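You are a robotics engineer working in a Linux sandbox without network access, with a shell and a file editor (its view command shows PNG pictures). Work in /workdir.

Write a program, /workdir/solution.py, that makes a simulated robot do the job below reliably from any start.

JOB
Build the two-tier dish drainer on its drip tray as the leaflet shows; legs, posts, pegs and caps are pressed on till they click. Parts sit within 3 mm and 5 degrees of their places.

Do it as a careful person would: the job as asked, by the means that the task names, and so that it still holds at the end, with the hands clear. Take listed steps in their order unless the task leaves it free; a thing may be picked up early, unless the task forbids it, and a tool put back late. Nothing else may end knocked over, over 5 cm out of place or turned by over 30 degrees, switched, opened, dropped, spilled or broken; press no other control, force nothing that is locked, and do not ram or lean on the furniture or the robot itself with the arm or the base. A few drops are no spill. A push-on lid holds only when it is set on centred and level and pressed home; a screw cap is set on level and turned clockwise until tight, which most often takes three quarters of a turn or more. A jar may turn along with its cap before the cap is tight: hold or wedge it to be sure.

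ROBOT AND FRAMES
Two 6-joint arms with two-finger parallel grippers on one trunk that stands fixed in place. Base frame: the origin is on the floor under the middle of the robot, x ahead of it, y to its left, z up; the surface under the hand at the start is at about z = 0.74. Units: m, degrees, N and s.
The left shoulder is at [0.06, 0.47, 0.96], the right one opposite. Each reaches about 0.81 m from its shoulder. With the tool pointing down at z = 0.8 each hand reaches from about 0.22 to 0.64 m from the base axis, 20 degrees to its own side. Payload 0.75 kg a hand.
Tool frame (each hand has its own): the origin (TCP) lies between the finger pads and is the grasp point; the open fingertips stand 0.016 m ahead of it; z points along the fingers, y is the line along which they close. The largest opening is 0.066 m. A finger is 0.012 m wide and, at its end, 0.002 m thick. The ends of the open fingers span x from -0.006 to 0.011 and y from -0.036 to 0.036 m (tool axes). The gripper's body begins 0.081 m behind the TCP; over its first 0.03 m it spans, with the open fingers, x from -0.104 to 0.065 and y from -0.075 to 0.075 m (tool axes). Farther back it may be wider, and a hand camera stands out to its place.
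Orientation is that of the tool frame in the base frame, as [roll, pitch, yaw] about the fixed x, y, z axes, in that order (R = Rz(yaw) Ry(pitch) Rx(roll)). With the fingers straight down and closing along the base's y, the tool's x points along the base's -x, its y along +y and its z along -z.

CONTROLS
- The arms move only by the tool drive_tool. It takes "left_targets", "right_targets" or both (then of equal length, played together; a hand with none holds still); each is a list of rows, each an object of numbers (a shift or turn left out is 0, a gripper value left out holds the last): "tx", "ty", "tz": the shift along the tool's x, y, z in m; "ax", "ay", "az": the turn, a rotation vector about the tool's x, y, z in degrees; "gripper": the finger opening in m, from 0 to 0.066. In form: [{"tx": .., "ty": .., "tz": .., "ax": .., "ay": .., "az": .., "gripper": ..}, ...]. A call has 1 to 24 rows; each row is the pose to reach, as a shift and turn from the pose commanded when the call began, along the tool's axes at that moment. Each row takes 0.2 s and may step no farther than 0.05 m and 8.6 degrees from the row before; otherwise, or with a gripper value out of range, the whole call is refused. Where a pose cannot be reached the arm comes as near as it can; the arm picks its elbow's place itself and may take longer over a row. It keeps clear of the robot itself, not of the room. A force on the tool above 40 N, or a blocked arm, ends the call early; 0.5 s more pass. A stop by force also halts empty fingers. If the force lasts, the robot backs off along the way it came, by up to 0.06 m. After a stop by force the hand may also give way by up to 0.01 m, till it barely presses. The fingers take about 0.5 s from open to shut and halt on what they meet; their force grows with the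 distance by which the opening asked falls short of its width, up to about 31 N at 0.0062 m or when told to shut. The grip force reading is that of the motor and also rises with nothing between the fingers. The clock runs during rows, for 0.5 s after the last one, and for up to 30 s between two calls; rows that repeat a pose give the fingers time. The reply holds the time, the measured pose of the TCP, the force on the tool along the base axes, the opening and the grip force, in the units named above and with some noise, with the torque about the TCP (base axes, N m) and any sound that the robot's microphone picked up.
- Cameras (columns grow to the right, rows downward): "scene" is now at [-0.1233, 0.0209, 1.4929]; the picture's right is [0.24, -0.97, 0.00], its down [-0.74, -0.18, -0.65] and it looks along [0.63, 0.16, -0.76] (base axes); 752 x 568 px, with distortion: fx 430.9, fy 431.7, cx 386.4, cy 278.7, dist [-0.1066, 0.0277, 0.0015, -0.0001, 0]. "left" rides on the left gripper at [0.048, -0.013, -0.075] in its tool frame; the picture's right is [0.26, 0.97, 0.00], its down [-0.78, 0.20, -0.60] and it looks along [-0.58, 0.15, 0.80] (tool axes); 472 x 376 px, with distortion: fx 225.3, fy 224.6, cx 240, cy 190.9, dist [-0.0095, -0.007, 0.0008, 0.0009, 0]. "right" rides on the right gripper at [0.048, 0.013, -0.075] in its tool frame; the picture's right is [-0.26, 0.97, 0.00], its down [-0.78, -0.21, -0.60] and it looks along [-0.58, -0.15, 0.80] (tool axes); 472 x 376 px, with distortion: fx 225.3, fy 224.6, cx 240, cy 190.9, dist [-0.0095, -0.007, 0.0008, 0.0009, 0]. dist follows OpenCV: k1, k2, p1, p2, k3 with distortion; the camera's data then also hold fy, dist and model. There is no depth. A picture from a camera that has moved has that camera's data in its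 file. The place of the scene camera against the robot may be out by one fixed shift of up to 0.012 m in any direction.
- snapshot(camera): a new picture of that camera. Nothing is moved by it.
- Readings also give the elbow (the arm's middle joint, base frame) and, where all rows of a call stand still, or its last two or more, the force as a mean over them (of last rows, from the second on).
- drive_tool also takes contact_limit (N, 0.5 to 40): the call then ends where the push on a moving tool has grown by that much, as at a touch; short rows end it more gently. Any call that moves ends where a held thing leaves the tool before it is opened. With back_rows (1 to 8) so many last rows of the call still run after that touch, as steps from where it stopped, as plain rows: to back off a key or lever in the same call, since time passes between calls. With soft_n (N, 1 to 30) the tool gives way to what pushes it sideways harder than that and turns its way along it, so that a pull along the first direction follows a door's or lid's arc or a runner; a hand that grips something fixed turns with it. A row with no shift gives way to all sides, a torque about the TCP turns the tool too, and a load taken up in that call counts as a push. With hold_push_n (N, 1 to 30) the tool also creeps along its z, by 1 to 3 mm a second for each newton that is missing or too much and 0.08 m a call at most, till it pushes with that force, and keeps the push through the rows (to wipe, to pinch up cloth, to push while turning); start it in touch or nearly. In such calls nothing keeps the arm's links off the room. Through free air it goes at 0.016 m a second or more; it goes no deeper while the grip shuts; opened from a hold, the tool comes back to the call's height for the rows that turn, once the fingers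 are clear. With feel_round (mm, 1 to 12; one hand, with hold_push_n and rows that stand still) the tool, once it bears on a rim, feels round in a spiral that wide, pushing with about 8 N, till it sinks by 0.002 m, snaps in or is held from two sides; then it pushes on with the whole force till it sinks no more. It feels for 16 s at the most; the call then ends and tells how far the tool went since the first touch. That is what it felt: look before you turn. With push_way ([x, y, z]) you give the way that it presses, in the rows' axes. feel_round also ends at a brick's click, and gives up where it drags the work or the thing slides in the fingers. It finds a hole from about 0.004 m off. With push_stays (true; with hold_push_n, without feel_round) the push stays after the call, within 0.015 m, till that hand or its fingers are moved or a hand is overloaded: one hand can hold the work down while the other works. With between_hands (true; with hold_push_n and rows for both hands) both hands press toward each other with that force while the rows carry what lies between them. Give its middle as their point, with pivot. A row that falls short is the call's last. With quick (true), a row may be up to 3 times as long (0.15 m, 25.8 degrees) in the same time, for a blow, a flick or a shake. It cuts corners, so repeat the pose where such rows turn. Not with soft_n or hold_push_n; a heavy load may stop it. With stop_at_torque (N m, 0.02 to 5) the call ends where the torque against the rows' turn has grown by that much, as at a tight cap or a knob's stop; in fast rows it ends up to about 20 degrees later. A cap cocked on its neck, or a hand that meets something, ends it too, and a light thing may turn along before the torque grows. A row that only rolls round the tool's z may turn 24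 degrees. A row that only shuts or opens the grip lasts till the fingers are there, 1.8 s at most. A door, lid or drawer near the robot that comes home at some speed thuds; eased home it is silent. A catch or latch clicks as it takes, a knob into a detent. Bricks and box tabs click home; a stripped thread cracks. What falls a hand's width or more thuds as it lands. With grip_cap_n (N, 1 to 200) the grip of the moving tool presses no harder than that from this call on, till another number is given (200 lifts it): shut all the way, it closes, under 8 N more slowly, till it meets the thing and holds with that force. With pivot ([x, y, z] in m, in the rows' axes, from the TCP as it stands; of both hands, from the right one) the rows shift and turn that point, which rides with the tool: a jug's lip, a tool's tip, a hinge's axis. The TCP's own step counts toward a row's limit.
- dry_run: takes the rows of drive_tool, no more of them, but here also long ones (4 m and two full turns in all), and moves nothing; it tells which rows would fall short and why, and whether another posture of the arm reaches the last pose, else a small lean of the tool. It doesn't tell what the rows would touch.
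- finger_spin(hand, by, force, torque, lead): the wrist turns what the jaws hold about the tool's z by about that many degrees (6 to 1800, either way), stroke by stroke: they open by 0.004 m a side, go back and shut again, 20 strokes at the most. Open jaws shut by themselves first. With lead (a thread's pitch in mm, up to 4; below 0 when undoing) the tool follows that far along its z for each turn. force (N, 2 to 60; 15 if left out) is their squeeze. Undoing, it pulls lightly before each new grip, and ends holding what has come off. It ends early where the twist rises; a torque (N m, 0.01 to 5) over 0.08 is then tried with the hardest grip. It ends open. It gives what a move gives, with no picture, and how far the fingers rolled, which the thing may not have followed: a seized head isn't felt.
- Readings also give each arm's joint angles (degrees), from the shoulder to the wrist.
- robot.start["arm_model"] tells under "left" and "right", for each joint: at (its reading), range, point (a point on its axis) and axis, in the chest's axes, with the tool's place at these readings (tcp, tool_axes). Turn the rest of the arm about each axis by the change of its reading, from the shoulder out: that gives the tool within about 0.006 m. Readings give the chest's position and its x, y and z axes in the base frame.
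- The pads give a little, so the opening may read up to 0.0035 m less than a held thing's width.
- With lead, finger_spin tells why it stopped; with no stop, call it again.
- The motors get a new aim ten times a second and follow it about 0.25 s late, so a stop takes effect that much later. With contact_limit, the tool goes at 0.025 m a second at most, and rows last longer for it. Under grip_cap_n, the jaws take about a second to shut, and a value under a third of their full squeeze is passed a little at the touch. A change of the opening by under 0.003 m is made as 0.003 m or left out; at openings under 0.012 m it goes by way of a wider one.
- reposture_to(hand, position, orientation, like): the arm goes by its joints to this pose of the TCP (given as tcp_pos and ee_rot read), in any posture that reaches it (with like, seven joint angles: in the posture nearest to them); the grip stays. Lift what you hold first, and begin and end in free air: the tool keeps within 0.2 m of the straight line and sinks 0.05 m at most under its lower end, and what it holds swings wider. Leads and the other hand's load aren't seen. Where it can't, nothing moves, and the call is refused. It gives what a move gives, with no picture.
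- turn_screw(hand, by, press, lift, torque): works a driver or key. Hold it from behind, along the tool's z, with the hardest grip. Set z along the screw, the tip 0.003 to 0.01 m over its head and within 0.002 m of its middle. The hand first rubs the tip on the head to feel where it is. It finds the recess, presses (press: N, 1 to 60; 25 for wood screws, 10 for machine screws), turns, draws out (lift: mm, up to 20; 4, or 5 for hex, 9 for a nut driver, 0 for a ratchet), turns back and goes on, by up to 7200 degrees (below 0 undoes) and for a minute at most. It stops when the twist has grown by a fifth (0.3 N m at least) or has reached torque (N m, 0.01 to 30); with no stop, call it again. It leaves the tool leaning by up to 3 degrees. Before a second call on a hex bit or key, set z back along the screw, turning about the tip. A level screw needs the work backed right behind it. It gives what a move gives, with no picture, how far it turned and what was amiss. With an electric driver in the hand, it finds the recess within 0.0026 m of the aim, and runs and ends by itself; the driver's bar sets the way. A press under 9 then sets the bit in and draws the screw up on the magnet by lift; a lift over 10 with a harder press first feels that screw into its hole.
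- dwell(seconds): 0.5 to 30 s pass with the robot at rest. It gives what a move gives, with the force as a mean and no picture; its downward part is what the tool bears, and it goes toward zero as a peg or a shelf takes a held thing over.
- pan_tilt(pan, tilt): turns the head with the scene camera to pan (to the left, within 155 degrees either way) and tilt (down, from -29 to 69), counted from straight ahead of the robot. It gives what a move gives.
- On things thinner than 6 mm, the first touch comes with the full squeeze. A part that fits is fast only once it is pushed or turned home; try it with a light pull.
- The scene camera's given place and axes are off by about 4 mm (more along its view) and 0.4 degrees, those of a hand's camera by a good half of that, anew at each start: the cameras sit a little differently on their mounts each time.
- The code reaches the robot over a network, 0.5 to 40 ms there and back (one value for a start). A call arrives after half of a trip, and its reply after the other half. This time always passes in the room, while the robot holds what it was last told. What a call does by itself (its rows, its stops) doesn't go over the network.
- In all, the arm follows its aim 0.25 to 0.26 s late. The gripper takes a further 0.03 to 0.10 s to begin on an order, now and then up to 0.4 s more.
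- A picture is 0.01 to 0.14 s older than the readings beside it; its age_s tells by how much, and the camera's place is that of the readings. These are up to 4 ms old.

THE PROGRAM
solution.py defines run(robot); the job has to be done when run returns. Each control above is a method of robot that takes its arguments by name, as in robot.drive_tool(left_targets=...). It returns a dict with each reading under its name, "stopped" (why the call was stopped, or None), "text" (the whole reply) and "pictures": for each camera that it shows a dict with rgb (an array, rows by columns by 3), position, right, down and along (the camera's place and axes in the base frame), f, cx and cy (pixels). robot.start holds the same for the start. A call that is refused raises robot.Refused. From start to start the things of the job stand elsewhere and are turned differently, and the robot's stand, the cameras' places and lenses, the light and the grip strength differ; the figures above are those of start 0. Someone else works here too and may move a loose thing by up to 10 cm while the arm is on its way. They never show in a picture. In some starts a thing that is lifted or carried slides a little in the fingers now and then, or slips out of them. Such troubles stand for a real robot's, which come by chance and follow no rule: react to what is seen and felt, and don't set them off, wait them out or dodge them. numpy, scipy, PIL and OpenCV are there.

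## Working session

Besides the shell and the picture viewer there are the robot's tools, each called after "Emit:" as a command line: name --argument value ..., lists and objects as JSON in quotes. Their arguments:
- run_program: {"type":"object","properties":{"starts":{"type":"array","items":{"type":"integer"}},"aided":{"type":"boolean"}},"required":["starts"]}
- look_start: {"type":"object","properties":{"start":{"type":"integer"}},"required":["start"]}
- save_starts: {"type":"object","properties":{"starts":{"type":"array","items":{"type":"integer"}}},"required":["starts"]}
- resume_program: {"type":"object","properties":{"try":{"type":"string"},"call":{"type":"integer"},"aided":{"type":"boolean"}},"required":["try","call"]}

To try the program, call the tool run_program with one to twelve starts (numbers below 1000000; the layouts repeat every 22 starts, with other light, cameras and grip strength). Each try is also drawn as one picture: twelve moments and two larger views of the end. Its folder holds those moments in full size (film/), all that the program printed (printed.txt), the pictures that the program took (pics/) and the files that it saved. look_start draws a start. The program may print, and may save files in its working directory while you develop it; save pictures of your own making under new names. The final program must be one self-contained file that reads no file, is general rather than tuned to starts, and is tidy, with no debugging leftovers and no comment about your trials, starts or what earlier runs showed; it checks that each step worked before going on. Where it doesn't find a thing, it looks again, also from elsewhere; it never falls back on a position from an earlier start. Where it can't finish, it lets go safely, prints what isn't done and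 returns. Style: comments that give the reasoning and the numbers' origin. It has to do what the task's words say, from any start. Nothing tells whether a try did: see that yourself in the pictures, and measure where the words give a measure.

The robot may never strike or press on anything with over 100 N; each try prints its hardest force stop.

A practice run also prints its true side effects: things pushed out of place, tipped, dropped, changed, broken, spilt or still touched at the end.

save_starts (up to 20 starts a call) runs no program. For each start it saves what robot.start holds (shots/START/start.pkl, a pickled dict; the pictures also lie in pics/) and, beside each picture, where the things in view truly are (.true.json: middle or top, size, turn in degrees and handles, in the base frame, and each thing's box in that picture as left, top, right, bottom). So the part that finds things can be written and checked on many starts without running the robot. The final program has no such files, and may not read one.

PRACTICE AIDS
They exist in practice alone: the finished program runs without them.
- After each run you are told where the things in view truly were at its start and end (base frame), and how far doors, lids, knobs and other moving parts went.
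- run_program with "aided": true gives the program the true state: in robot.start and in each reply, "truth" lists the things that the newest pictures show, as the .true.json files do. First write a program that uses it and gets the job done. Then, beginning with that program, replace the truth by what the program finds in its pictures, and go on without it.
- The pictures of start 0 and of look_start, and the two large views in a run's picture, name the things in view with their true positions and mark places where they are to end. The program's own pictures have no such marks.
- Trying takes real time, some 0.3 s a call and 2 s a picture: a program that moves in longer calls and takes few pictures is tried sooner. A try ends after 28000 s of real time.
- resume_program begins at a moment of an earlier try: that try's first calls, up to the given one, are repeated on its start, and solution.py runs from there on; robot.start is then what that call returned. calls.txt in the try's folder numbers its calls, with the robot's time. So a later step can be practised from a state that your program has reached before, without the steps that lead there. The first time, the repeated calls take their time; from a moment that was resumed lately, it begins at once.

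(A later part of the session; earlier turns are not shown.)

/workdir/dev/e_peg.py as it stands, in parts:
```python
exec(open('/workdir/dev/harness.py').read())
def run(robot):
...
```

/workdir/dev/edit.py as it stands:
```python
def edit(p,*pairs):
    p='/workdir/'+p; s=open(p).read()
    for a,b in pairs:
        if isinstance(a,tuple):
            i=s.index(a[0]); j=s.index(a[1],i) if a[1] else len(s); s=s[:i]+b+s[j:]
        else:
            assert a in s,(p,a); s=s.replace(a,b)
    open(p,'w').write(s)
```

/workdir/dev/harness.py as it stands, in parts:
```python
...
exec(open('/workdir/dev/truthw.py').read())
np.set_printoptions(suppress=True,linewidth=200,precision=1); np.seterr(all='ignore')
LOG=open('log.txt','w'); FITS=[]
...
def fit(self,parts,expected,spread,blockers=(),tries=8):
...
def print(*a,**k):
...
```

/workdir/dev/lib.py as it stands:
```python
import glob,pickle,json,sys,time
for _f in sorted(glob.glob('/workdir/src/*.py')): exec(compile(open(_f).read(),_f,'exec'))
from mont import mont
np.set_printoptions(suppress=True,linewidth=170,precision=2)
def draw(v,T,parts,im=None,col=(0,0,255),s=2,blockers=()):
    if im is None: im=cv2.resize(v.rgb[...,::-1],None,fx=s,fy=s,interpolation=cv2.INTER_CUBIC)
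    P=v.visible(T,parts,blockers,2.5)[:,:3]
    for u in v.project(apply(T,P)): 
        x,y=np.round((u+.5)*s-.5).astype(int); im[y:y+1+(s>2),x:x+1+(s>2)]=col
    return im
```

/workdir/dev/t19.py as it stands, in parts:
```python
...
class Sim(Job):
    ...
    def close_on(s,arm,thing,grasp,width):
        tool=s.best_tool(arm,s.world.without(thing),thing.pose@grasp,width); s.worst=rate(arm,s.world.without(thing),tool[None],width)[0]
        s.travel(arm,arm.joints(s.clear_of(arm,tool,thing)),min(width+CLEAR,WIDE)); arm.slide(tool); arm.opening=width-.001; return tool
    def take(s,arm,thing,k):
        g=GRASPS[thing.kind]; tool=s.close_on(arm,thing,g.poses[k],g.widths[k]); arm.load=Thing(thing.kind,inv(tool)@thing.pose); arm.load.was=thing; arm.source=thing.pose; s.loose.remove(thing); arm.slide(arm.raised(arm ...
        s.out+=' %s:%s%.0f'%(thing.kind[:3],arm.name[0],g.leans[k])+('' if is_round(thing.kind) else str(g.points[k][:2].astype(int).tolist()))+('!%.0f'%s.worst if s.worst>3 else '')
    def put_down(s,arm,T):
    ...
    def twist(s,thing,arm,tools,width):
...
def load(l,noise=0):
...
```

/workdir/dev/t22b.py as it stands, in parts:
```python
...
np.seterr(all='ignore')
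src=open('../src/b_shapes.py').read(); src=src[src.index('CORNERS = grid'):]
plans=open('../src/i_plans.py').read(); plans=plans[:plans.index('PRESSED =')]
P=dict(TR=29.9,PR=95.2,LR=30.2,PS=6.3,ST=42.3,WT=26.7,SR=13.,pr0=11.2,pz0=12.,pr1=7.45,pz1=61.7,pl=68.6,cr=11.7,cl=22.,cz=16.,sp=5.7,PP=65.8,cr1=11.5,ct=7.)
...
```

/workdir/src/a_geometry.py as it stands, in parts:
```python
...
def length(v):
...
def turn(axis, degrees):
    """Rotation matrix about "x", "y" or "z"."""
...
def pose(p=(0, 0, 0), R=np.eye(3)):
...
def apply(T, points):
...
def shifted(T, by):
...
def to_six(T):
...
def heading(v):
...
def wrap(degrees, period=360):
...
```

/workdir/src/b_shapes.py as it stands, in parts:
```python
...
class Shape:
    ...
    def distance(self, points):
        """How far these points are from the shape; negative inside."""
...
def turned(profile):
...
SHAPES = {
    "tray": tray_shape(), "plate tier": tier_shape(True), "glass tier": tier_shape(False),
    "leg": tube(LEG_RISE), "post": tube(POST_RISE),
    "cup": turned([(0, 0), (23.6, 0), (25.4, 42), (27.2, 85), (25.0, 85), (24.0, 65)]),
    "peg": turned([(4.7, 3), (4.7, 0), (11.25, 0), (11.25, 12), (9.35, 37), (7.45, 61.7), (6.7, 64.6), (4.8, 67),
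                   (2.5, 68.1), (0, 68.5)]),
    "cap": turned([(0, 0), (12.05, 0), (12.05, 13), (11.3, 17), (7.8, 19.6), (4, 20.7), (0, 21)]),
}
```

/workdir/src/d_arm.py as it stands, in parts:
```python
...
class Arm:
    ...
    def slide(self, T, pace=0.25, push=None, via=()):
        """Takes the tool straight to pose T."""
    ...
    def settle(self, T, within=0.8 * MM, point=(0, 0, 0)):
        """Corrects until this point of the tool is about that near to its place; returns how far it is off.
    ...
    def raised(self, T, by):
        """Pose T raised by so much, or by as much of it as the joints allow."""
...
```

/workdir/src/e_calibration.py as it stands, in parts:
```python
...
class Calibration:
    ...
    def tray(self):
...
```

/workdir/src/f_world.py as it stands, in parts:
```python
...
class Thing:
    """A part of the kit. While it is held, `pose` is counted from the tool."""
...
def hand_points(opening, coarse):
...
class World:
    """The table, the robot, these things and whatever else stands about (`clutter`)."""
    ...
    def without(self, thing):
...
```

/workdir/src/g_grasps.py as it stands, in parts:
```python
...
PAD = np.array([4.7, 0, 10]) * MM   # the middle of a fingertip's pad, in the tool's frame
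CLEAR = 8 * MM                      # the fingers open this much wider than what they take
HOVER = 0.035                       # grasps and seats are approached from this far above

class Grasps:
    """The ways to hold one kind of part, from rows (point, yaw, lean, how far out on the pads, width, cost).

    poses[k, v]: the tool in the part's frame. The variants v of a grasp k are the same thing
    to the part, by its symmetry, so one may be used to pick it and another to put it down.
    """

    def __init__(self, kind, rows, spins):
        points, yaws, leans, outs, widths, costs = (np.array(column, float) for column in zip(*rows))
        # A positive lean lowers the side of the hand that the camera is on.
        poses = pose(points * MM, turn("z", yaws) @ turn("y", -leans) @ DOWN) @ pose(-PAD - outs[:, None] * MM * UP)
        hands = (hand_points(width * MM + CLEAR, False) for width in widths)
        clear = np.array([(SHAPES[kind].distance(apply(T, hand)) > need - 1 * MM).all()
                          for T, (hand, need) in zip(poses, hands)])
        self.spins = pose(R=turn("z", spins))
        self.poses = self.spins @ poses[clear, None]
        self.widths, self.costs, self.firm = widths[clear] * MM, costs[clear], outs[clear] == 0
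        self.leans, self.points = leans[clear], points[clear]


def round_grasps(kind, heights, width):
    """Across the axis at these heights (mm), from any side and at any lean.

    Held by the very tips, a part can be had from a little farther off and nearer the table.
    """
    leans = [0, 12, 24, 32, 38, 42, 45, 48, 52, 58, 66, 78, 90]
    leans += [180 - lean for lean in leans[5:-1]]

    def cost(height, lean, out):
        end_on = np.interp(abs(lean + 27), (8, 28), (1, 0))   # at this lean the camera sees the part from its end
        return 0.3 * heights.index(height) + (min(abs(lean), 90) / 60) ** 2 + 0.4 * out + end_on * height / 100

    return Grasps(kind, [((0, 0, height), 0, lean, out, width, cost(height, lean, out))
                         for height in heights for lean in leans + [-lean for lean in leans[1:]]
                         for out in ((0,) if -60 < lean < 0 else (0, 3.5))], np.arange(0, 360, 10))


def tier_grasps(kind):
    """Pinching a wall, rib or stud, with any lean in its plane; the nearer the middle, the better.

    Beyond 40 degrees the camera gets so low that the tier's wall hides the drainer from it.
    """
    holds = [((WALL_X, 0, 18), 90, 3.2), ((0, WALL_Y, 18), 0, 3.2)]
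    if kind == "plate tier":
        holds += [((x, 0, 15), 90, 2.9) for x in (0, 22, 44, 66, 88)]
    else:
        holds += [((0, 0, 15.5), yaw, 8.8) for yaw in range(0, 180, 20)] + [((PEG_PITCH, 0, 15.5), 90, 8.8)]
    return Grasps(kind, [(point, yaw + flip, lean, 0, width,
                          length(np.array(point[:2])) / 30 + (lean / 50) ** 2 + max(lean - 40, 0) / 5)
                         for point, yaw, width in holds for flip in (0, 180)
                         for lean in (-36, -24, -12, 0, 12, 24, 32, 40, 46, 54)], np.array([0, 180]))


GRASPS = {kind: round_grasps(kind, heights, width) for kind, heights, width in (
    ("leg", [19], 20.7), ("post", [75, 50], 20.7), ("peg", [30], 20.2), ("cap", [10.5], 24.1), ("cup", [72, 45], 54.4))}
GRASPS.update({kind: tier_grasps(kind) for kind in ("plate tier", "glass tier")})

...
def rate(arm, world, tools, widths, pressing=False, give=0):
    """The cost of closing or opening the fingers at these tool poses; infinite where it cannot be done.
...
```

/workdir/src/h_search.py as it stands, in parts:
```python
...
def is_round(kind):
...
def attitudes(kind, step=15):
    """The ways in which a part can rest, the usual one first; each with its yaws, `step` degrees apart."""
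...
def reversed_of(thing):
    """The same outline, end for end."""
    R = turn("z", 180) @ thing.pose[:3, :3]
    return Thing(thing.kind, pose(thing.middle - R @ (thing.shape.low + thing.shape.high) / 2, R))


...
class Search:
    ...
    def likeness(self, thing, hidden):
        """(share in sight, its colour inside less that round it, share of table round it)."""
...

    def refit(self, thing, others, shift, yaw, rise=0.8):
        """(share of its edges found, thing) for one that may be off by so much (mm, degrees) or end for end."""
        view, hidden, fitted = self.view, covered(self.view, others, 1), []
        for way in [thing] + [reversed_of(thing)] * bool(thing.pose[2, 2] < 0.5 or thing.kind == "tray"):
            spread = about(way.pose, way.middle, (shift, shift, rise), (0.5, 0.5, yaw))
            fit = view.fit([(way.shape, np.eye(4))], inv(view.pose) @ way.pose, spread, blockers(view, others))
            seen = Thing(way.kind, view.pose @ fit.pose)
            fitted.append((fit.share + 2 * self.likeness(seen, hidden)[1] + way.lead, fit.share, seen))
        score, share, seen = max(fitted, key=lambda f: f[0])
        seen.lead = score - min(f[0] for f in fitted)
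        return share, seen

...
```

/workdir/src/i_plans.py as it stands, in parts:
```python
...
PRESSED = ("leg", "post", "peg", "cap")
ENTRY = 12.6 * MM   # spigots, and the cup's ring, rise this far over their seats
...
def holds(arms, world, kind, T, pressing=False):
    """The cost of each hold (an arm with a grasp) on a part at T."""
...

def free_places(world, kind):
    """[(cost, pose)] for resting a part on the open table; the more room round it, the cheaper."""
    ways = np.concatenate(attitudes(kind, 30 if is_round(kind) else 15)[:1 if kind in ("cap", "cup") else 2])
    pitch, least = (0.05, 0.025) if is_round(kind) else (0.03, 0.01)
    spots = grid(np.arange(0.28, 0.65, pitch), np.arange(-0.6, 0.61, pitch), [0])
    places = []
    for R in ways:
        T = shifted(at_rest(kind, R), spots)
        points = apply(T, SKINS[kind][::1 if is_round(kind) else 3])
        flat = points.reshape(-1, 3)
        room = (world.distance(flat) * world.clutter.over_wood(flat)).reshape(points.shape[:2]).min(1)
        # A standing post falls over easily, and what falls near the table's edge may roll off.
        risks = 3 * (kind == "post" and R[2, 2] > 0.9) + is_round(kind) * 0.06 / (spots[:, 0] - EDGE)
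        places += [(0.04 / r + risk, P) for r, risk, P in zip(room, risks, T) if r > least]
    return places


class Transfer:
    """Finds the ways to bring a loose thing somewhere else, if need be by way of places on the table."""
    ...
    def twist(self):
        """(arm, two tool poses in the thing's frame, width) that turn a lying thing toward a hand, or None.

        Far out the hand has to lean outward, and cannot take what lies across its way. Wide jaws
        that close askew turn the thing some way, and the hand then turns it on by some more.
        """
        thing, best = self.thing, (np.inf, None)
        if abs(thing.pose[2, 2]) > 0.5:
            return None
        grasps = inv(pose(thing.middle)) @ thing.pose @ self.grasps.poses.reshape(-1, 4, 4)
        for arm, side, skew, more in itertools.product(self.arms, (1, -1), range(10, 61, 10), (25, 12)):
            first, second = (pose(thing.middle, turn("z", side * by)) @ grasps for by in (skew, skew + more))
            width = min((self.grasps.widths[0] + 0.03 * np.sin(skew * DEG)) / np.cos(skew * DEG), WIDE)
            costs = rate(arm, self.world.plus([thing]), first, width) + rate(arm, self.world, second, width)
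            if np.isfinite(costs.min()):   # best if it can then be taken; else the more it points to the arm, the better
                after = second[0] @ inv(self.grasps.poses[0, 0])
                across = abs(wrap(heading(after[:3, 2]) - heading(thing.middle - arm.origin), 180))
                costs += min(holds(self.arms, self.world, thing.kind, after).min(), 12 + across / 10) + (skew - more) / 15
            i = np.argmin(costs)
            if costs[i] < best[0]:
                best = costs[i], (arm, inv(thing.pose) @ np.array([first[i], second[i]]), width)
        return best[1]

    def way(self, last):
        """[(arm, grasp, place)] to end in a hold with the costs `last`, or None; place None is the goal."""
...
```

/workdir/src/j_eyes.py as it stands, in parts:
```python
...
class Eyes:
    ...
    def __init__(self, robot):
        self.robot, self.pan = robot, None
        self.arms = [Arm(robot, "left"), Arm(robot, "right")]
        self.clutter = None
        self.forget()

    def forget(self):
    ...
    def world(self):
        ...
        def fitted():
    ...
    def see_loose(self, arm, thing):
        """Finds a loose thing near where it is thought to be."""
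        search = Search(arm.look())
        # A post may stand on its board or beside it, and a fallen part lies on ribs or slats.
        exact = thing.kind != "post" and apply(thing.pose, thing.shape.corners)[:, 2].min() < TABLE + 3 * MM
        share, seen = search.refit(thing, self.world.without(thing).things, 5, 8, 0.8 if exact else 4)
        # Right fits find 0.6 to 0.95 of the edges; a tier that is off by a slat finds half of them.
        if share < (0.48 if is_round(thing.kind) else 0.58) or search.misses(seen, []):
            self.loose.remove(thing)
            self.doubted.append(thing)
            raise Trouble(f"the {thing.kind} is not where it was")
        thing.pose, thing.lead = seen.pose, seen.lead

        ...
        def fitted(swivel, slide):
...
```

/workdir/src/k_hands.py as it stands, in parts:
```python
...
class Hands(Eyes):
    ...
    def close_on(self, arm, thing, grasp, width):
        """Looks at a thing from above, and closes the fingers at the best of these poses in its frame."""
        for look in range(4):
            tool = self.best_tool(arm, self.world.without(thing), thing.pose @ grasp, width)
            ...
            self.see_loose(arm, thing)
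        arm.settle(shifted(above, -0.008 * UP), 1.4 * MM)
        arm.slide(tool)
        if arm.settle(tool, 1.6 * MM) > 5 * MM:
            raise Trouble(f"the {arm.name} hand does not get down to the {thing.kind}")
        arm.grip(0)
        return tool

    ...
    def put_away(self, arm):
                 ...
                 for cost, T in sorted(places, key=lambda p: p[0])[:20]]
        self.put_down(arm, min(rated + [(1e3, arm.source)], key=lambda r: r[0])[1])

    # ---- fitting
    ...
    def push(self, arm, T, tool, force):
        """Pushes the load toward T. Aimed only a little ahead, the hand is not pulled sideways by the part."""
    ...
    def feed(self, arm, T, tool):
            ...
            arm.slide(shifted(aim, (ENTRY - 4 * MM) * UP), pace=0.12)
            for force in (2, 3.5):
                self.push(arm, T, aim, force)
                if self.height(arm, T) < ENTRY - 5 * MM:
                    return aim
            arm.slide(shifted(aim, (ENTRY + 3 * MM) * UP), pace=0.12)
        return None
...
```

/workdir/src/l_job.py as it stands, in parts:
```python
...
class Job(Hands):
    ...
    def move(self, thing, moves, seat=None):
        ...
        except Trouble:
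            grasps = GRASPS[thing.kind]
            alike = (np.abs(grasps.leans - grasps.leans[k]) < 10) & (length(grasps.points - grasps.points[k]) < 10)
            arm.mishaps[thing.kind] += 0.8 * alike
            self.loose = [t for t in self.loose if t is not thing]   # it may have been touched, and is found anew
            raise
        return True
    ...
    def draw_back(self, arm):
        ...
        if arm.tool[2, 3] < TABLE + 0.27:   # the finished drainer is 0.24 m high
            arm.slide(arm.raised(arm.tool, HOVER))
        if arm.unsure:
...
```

```bash
cd /workdir/dev; python - <<'E'
from edit import edit
edit('src/b_shapes.py',('"cap": turned([(0, 0), (12.05, 0),','"cap": turned([(6.1, 3), (6.1, 0), (12.05, 0),'))
edit('src/g_grasps.py',(('class Grasps:','def tier_grasps'),'''class Grasps:
    """The ways to hold one kind of part, from rows (point, orientation, how far out on the pads, width, cost, firm).

    poses[k, v]: the tool in the part's frame. The variants v of a grasp k are the same thing
    to the part, by its symmetry, so one may be used to pick it and another to put it down.
    Only firm grasps serve to press a part on.
    """

    def __init__(self, kind, rows, spins):
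        points, R, outs, widths, costs, firm = (np.array(column) for column in zip(*rows))
        poses = pose(points * MM, R) @ pose(-PAD - outs[:, None] * MM * UP)
        hands = (hand_points(min(width * MM + CLEAR, WIDE), False) for width in widths)
        clear = np.array([(SHAPES[kind].distance(apply(T, hand)) > need - 1 * MM).all()
                          for T, (hand, need) in zip(poses, hands)])
        self.spins = pose(R=turn("z", spins))
        self.poses = self.spins @ poses[clear, None]
        self.widths, self.costs, self.firm, self.points = widths[clear] * MM, costs[clear], firm[clear], points[clear]

    def like(self, k):
        """Which grasps differ from this one by less than 10 mm and 10 degrees."""
        turns = to_six(inv(self.poses[k, 0]) @ self.poses[:, 0])[:, 3:]
        return (length(self.points - self.points[k]) < 10) & (length(turns) < 10 * DEG)


def leaning(yaw, lean):
    """The tool's orientation from above. A positive lean lowers the side of the hand that the camera is on."""
    return turn("z", yaw) @ turn("y", -lean) @ DOWN


def round_grasps(kind, heights, ends):
    """Across the axis at these heights (mm), from any side and at any lean.

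    Held by the very tips, a part can be had from a little farther off and nearer the table. One
    that lies far out or in a corner may have to be taken by one of its `ends`, or end to end.
    """
    shape = SHAPES[kind]
    profile = shape.rounds[0][1] / MM
    outside = profile[1:np.argmax(profile[:, 1]) + 1]
    leans = [0, 12, 24, 32, 38, 42, 45, 48, 52, 58, 66, 78, 90]
    leans += [180 - lean for lean in leans[5:-1]]

    def across(height, lean, out, cost, firm):
        end_on = np.interp(abs(lean + 27), (8, 28), (1, 0))   # at this lean the camera sees the part from its end
        cost += (min(abs(lean), 90) / 60) ** 2 + 0.4 * out + end_on * height / 100
        return (0, 0, height), leaning(0, lean), out, 2 * np.interp(height, *outside.T[::-1]), cost, firm

    rows = [across(height, lean, out, 0.3 * i, out == 0) for i, height in enumerate(heights)
            for lean in leans + [-lean for lean in leans[1:]] for out in ((0,) if -60 < lean < 0 else (0, 3.5))]
    rows += [across(height, sign * (90 + side * slant), 3.5, 3, False)
             for height, side in zip(ends, (1, -1)) for slant in (0, 20, 35, 45, 52) for sign in (1, -1)]
    if shape.high[2] + CLEAR < WIDE:
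        rows += [((0, 0, shape.high[2] / MM / 2), turn("x", side) @ DOWN, 0, shape.high[2] / MM, 6, False) for side in (90, -90)]
    return Grasps(kind, rows, np.arange(0, 360, 10))


'''),
('''    return Grasps(kind, [(point, yaw + flip, lean, 0, width,
                          length(np.array(point[:2])) / 30 + (lean / 50) ** 2 + max(lean - 40, 0) / 5)''','''    return Grasps(kind, [(point, leaning(yaw + flip, lean), 0, width,
                          length(np.array(point[:2])) / 30 + (lean / 50) ** 2 + max(lean - 40, 0) / 5, True)'''),
(('GRASPS = {kind: round','GRASPS.update'),'''GRASPS = {kind: round_grasps(kind, heights, ends) for kind, heights, ends in (
    ("leg", [19], (7, 25)), ("post", [75, 50], (8, 88)), ("peg", [30], (7, 56)), ("cap", [10.5], ()), ("cup", [72, 45], (12, 78)))}
'''))
edit('src/l_job.py',('''            grasps = GRASPS[thing.kind]
            alike = (np.abs(grasps.leans - grasps.leans[k]) < 10) & (length(grasps.points - grasps.points[k]) < 10)
            arm.mishaps[thing.kind] += 0.8 * alike
''','''            arm.mishaps[thing.kind] += 0.8 * GRASPS[thing.kind].like(k)
'''))
E
cat >> lib.py <<'E'
for _g in GRASPS.values(): _g.leans=np.round(np.degrees(np.arctan2(_g.poses[:,0,2,0]*-1,-_g.poses[:,0,2,2])))
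E
cat > t43.py <<'E'
from t19 import *
from collections import Counter
def cases():
    for l,kind,T,built,loose in pickle.load(open('/tmp/cases_drop.pkl','rb'))+pickle.load(open('/tmp/cases_moved.pkl','rb')):
        J=load(l); J.built=[Thing(*x) for x in built]; t=Thing(kind,T); J.loose=[Thing(*x) for x in loose]+[t]; yield l,J,t
def can(J,w,t):
    x=Transfer(J.arms,w,t); return 'G' if np.isfinite(x.first.min()) else 'T' if x.twist() is not None else '-'
if __name__=='__main__':
  for k,g in GRASPS.items(): print(k,len(g.costs),np.unique(np.round(g.widths*1e3,1)),g.leans[-6:])
  c=Counter()
  for l,J,t in cases():
    r=can(J,World(J.drainer,J.clutter),t)+can(J,World([],J.clutter),t)
    if r[0]=='-' and r[1]!='-':
        for d in (.02,.045):
            if any(can(J,World([Thing(p.kind,shifted(p.pose,d*s*J.calibration.tray[:3,a])) for p in J.drainer],J.clutter),t)!='-' for a in (0,1) for s in (1,-1)): r+=' shift %g'%d; break
    c[r]+=1
  print(c)
E
python t43.py
```

```text
leg 91 [20.7 42.1] [ 45. -45.  38. -38.  -0.  -0.]
post 158 [20.7] [ 55. -55.  45. -45.  38. -38.]
peg 89 [15.8 19.8 22.5] [ 55. -55.  45. -45.  38. -38.]
cap 71 [21.  24.1] [-114. -114. -102. -102.   -0.   -0.]
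cup 158 [48.2 51.1 53.3 53.8] [ 55. -55.  45. -45.  38. -38.]
plate tier 113 [2.9 3.2] [-12.  -0.  12.  24.  32.  40.]
glass tier 213 [3.2 8.8] [-0. 12. 24. 32. 40. 46.]
Counter({'--': 25, 'GG': 11, '-G shift 0.02': 10, '-G': 9, 'TT': 2, '-T': 2, '-G shift 0.045': 2, 'TG': 1, '-T shift 0.045': 1})
```

```bash
cd /workdir/dev; python - <<'E'
from edit import edit
edit('src/g_grasps.py',(('def round_grasps','def tier_grasps'),'''def round_grasps(kind, heights, width, ends):
    """Across the axis at these heights (mm), from any side and at any lean.

    Held by the very tips, a part can be had from a little farther off and nearer the table. One that
    lies far out or in a corner may have to be taken by one of its `ends` (height, width), or end to end.
    """
    leans = [0, 12, 24, 32, 38, 42, 45, 48, 52, 58, 66, 78, 90]
    leans += [180 - lean for lean in leans[5:-1]]

    def across(height, width, lean, out, cost):
        end_on = np.interp(abs(lean + 27), (8, 28), (1, 0))   # at this lean the camera sees the part from its end
        cost += (min(abs(lean), 90) / 60) ** 2 + 0.4 * out + end_on * height / 100
        return (0, 0, height), leaning(0, lean), out, width, cost, out == 0

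    rows = [across(height, width, lean, out, 0.3 * i) for i, height in enumerate(heights)
            for lean in leans + [-lean for lean in leans[1:]] for out in ((0,) if -60 < lean < 0 else (0, 3.5))]
    rows += [across(*end, sign * (90 + side * slant), 3.5, 3)
             for end, side in zip(ends, (1, -1)) for slant in (0, 20, 35, 45, 52) for sign in (1, -1)]
    tall = SHAPES[kind].high[2] / MM
    if tall * MM + CLEAR < WIDE:
        rows += [((0, 0, tall / 2), turn("x", side) @ DOWN, 0, tall, 6, False) for side in (90, -90)]
    return Grasps(kind, rows, np.arange(0, 360, 10))


'''),
(('GRASPS = {kind: round','GRASPS.update'),'''GRASPS = {row[0]: round_grasps(*row) for row in (
    ("leg", [19], 20.7, [(7, 20.7), (25, 20.7)]), ("post", [75, 50], 20.7, [(8, 20.7), (88, 20.7)]),
    ("peg", [30], 20.2, [(7, 22.5), (56, 16.5)]), ("cap", [10.5], 24.1, []), ("cup", [72, 45], 54.4, [(12, 49)]))}
'''))
edit('src/h_search.py',('''    R = turn("z", 180) @ thing.pose[:3, :3]
''','''    R = turn("x" if is_round(thing.kind) and abs(thing.pose[2, 2]) > 0.5 else "z", 180) @ thing.pose[:3, :3]
'''),
('''    def refit(self, thing, others, shift, yaw, rise=0.8):
        """(share of its edges found, thing) for one that may be off by so much (mm, degrees) or end for end."""''',
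'''    def refit(self, thing, others, shift, yaw, rise=0.8, flipped=False):
        """(share of its edges found, thing) for one that may be off by so much (mm, degrees) or end for end.

        A standing part is tried on its head only if it may have `flipped`.
        """'''),
('bool(thing.pose[2, 2] < 0.5 or thing.kind == "tray")','bool(thing.pose[2, 2] < 0.5 or thing.kind == "tray" or flipped)'),
('''            fitted.append((fit.share + 2 * self.likeness(seen, hidden)[1] + way.lead, fit.share, seen))
''','''            # An upright cap scores 0.3 and more over its reverse; on its head it rocks, and both score alike.
            lead = way.lead + 0.15 * (way.pose[2, 2] < -0.5)
            fitted.append((fit.share + 2 * self.likeness(seen, hidden)[1] + lead, fit.share, seen))
'''))
edit('src/j_eyes.py',('''        share, seen = search.refit(thing, self.world.without(thing).things, 5, 8, 0.8 if exact else 4)
''','''        flipped = thing.kind in self.troubled and thing.kind in ("cap", "cup")
        share, seen = search.refit(thing, self.world.without(thing).things, 5, 8, 0.8 if exact else 4, flipped)
'''),
('''        self.clutter = None
        self.forget()''','''        self.clutter = None
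        self.troubled = set()   # the kinds of which a part may have fallen
        self.forget()'''))
edit('src/i_plans.py',(('def free_places','    pitch, least'),'''def free_places(world, kind, ways=None):
    """[(cost, pose)] for resting a part on the open table; the more room round it, the cheaper."""
    ways = np.concatenate(attitudes(kind, 30 if is_round(kind) else 15)) if ways is None else ways
'''),
('''        # A standing post falls over easily, and what falls near the table's edge may roll off.
        risks = 3 * (kind == "post" and R[2, 2] > 0.9) + is_round(kind) * 0.06 / (spots[:, 0] - EDGE)
''','''        # A standing post falls over easily, a lying cap or cup rolls, and near the table's edge it may roll off.
        shaky = kind == "post" if R[2, 2] > 0.9 else kind in ("cap", "cup")
        risks = 3 * shaky + is_round(kind) * 0.06 / (spots[:, 0] - EDGE)
'''),
('''            if np.isfinite(costs.min()):   # best if it can then be taken; else the more it points to the arm, the better
                after = second[0] @ inv(self.grasps.poses[0, 0])
''','''            for narrower in np.arange(self.grasps.widths[0], width, 0.012):   # the jaws must not take in a wall too
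                costs[np.isfinite(costs)] += 0.01 * rate(arm, self.world, first[np.isfinite(costs)], narrower)
            after = second[0] @ inv(self.grasps.poses[0, 0])
            if self.world.distance(apply(after, SKINS[thing.kind])).min() < 0:
                continue
            if np.isfinite(costs.min()):   # best if it can then be taken; else the more it points to the arm, the better
'''),
('''        grasps = inv(pose(thing.middle)) @ thing.pose @ self.grasps.poses.reshape(-1, 4, 4)
''','''        across = self.grasps.poses[self.grasps.widths == self.grasps.widths[0]]
        grasps = inv(pose(thing.middle)) @ thing.pose @ across.reshape(-1, 4, 4)
'''),
('''                across = abs(wrap(heading(after[:3, 2]) - heading(thing.middle - arm.origin), 180))
                costs += min(holds(self.arms, self.world, thing.kind, after).min(), 12 + across / 10) + (skew - more) / 15
''','''                askew = abs(wrap(heading(after[:3, 2]) - heading(thing.middle - arm.origin), 180))
                costs += min(holds(self.arms, self.world, thing.kind, after).min(), 12 + askew / 10) + (skew - more) / 15
'''))
edit('src/k_hands.py',('''        arm.settle(shifted(above, -0.008 * UP), 1.4 * MM)
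        arm.slide(tool)
''','''        arm.settle(shifted(above, -0.008 * UP), 1.4 * MM)
        self.loose.remove(thing)   # if anything goes wrong from here on, it has to be found anew
        arm.slide(tool)
'''),
('''        self.loose.remove(thing)
        arm.slide(arm.raised(arm.tool, HOVER))''','''        arm.slide(arm.raised(arm.tool, HOVER))'''),
('''        self.loose.remove(thing)
        arm.slide(shifted(thing.pose @ tools[1], 1 * MM * UP))
''','''        if arm.opening < GRASPS[thing.kind].widths[0] + 4 * MM:
            arm.slide(shifted(thing.pose @ tools[1], 1 * MM * UP))
'''),
('''        self.put_down(arm, min(rated + [(1e3, arm.source)], key=lambda r: r[0])[1])
''','''        # However oddly it hangs in the fingers, with these pointing down it can be let go just over the table.
        rated += [(1e3 + cost + rate(arm, world, (T @ inv(arm.load.pose))[None], width, give=1)[0], T)
                  for cost, T in free_places(world, kind, turn("z", [-45, 45]) @ DOWN @ arm.load.pose[:3, :3])]
        self.put_down(arm, min(rated + [(1e4, arm.source)], key=lambda r: r[0])[1])
'''),
('''            for force in (2, 3.5):
                self.push(arm, T, aim, force)
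                if self.height(arm, T) < ENTRY - 5 * MM:
                    return aim
''','''            for force in (2, 3.5, 6, 9):
                self.push(arm, T, aim, force)
                if self.height(arm, T) < ENTRY - 5 * MM:
                    return aim
                # One that has begun to go on may bind; on top, or a tier, is not pushed any harder.
                if force > 2 and (arm.load.kind not in PRESSED or self.height(arm, T) > ENTRY - 2 * MM):
                    break
'''))
edit('src/l_job.py',('''            self.loose = [t for t in self.loose if t is not thing]   # it may have been touched, and is found anew
''','''            self.troubled.add(thing.kind)
'''))
edit('dev/t19.py',("arm.slide(tool); arm.opening=width-.001; return tool","s.loose.remove(thing); arm.slide(tool); arm.opening=width-.001; return tool"),(" s.loose.remove(thing); arm.slide(arm.raised"," arm.slide(arm.raised"))
edit('dev/harness.py',("np.set_printoptions(suppress","for _g in GRASPS.values(): _g.leans=np.round(np.degrees(np.arctan2(_g.poses[:,0,2,0]*-1,-_g.poses[:,0,2,2])))\nnp.set_printoptions(suppress"))
E
echo '{"drop":{}}' > conf.json; (timeout 570 python t19.py 1 13 11 1 7 > /tmp/a.txt & timeout 570 python t19.py 1 17 18 2 20 > /tmp/b.txt; wait); cat /tmp/a.txt /tmp/b.txt | cut -c1-520
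```

```text
13 75s ok  cap:r32>(58,-50) leg:r-45!3>(33,5) leg:l32 leg:r-42 leg:l66 leg:r-48 pla:l-24[44, 0] cup:r12 pos:l24 pos:l45>(38,15) pos:r45 pos:l12 pos:l45 gla:r-12[0, 0] peg:r114>(53,-40) peg:r-42 peg:r-42 peg:r-42 cap:l24 cap:r12 cap:r-24 cap:r12
11 83s ok  leg:r-52 leg:r-78>(58,-55) leg:r-38 leg:l-48 pos:l45>(53,45) TWIST leg leg:l-45>(63,40) leg:l32 pla:l-36[0, 67] cup:r24 pos:l-58>(38,10) pos:r45 pos:l32 pos:l-58 pos:l12 gla:r-12[0, 0] peg:r78 peg:r-66 peg:r90>(58,-40) peg:r-42 cap:r12 cap:l32 cap:r12 cap:r32
1 55s ok  TWIST leg leg:l128>(43,20) leg:l-45 leg:r-52 leg:l-48 leg:l-48 pla:l-24[0, 0] cup:r38 pos:l24 pos:l-58 pos:l12 pos:l38 gla:r32[0, 0] peg:r-90>(48,-40) peg:r-52 peg:r-66 peg:r-42 cap:l24 cap:r24 cap:r-45 cap:r12
7 57s ok  peg:r114>(53,-40) TWIST peg peg:r52>(63,-35) leg:r-52 leg:r45 leg:r-42 leg:r122>(48,-35) leg:r-52 pla:l-36[0, 67] cup:r12 pos:r58!5 pos:l42 pos:l58 pos:l24 gla:r-12[0, 0] peg:r12 peg:r128>(43,-40) peg:r-42 peg:r-42 cap:r12 cap:l32 cap:r-0 cap:r24
17 80s ok  cap:l32>(53,55) leg:r52 leg:l58 leg:l-90>(58,60) leg:l-38 leg:r-42 pla:l-12[0, 0] cup:r38 pos:l32 pos:l12 pos:l12 pos:l12 gla:r-36[112, 0] peg:r66>(38,-15) peg:r114>(33,10) peg:l-48 peg:l-45 peg:r38 cap:r38 cap:l12 cap:l12 cap:r24
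18 47s ok  peg:r-52>(58,-35) leg:l-66>(58,30) leg:l-38 leg:r58 leg:l58 leg:r-52 pla:l-36[0, 67] cup:r12 pos:l52 pos:r58 pos:l32 pos:l-58 gla:r-12[0, 0] peg:r-42 peg:r-58 peg:r12 cap:l38 cap:r12 cap:r24 cap:r12
2 64s ok  TWIST peg peg:r-52>(53,-50) leg:l-90>(48,30) leg:l48 leg:r52 leg:l52>(53,30) leg:l-0 leg:l-52 pla:l-12[0, 0] cup:r24 pos:l12 pos:l32 pos:l12 pos:l12 gla:r40[0, 0] peg:r-58 peg:r-58 peg:r24 cap:l12 cap:r32 cap:l12 cap:r12
20 59s ok  cap:l42>(53,55) leg:l-38 leg:r-52 leg:r52 leg:r-52 pla:l-12[0, 0] cup:r12 pos:l12 pos:l45 pos:l12 pos:l24 gla:r-36[0, 0] peg:r-90>(53,-25) peg:r-52 peg:r-58 peg:r-42 cap:l12 cap:r38 cap:l12 cap:r12
```

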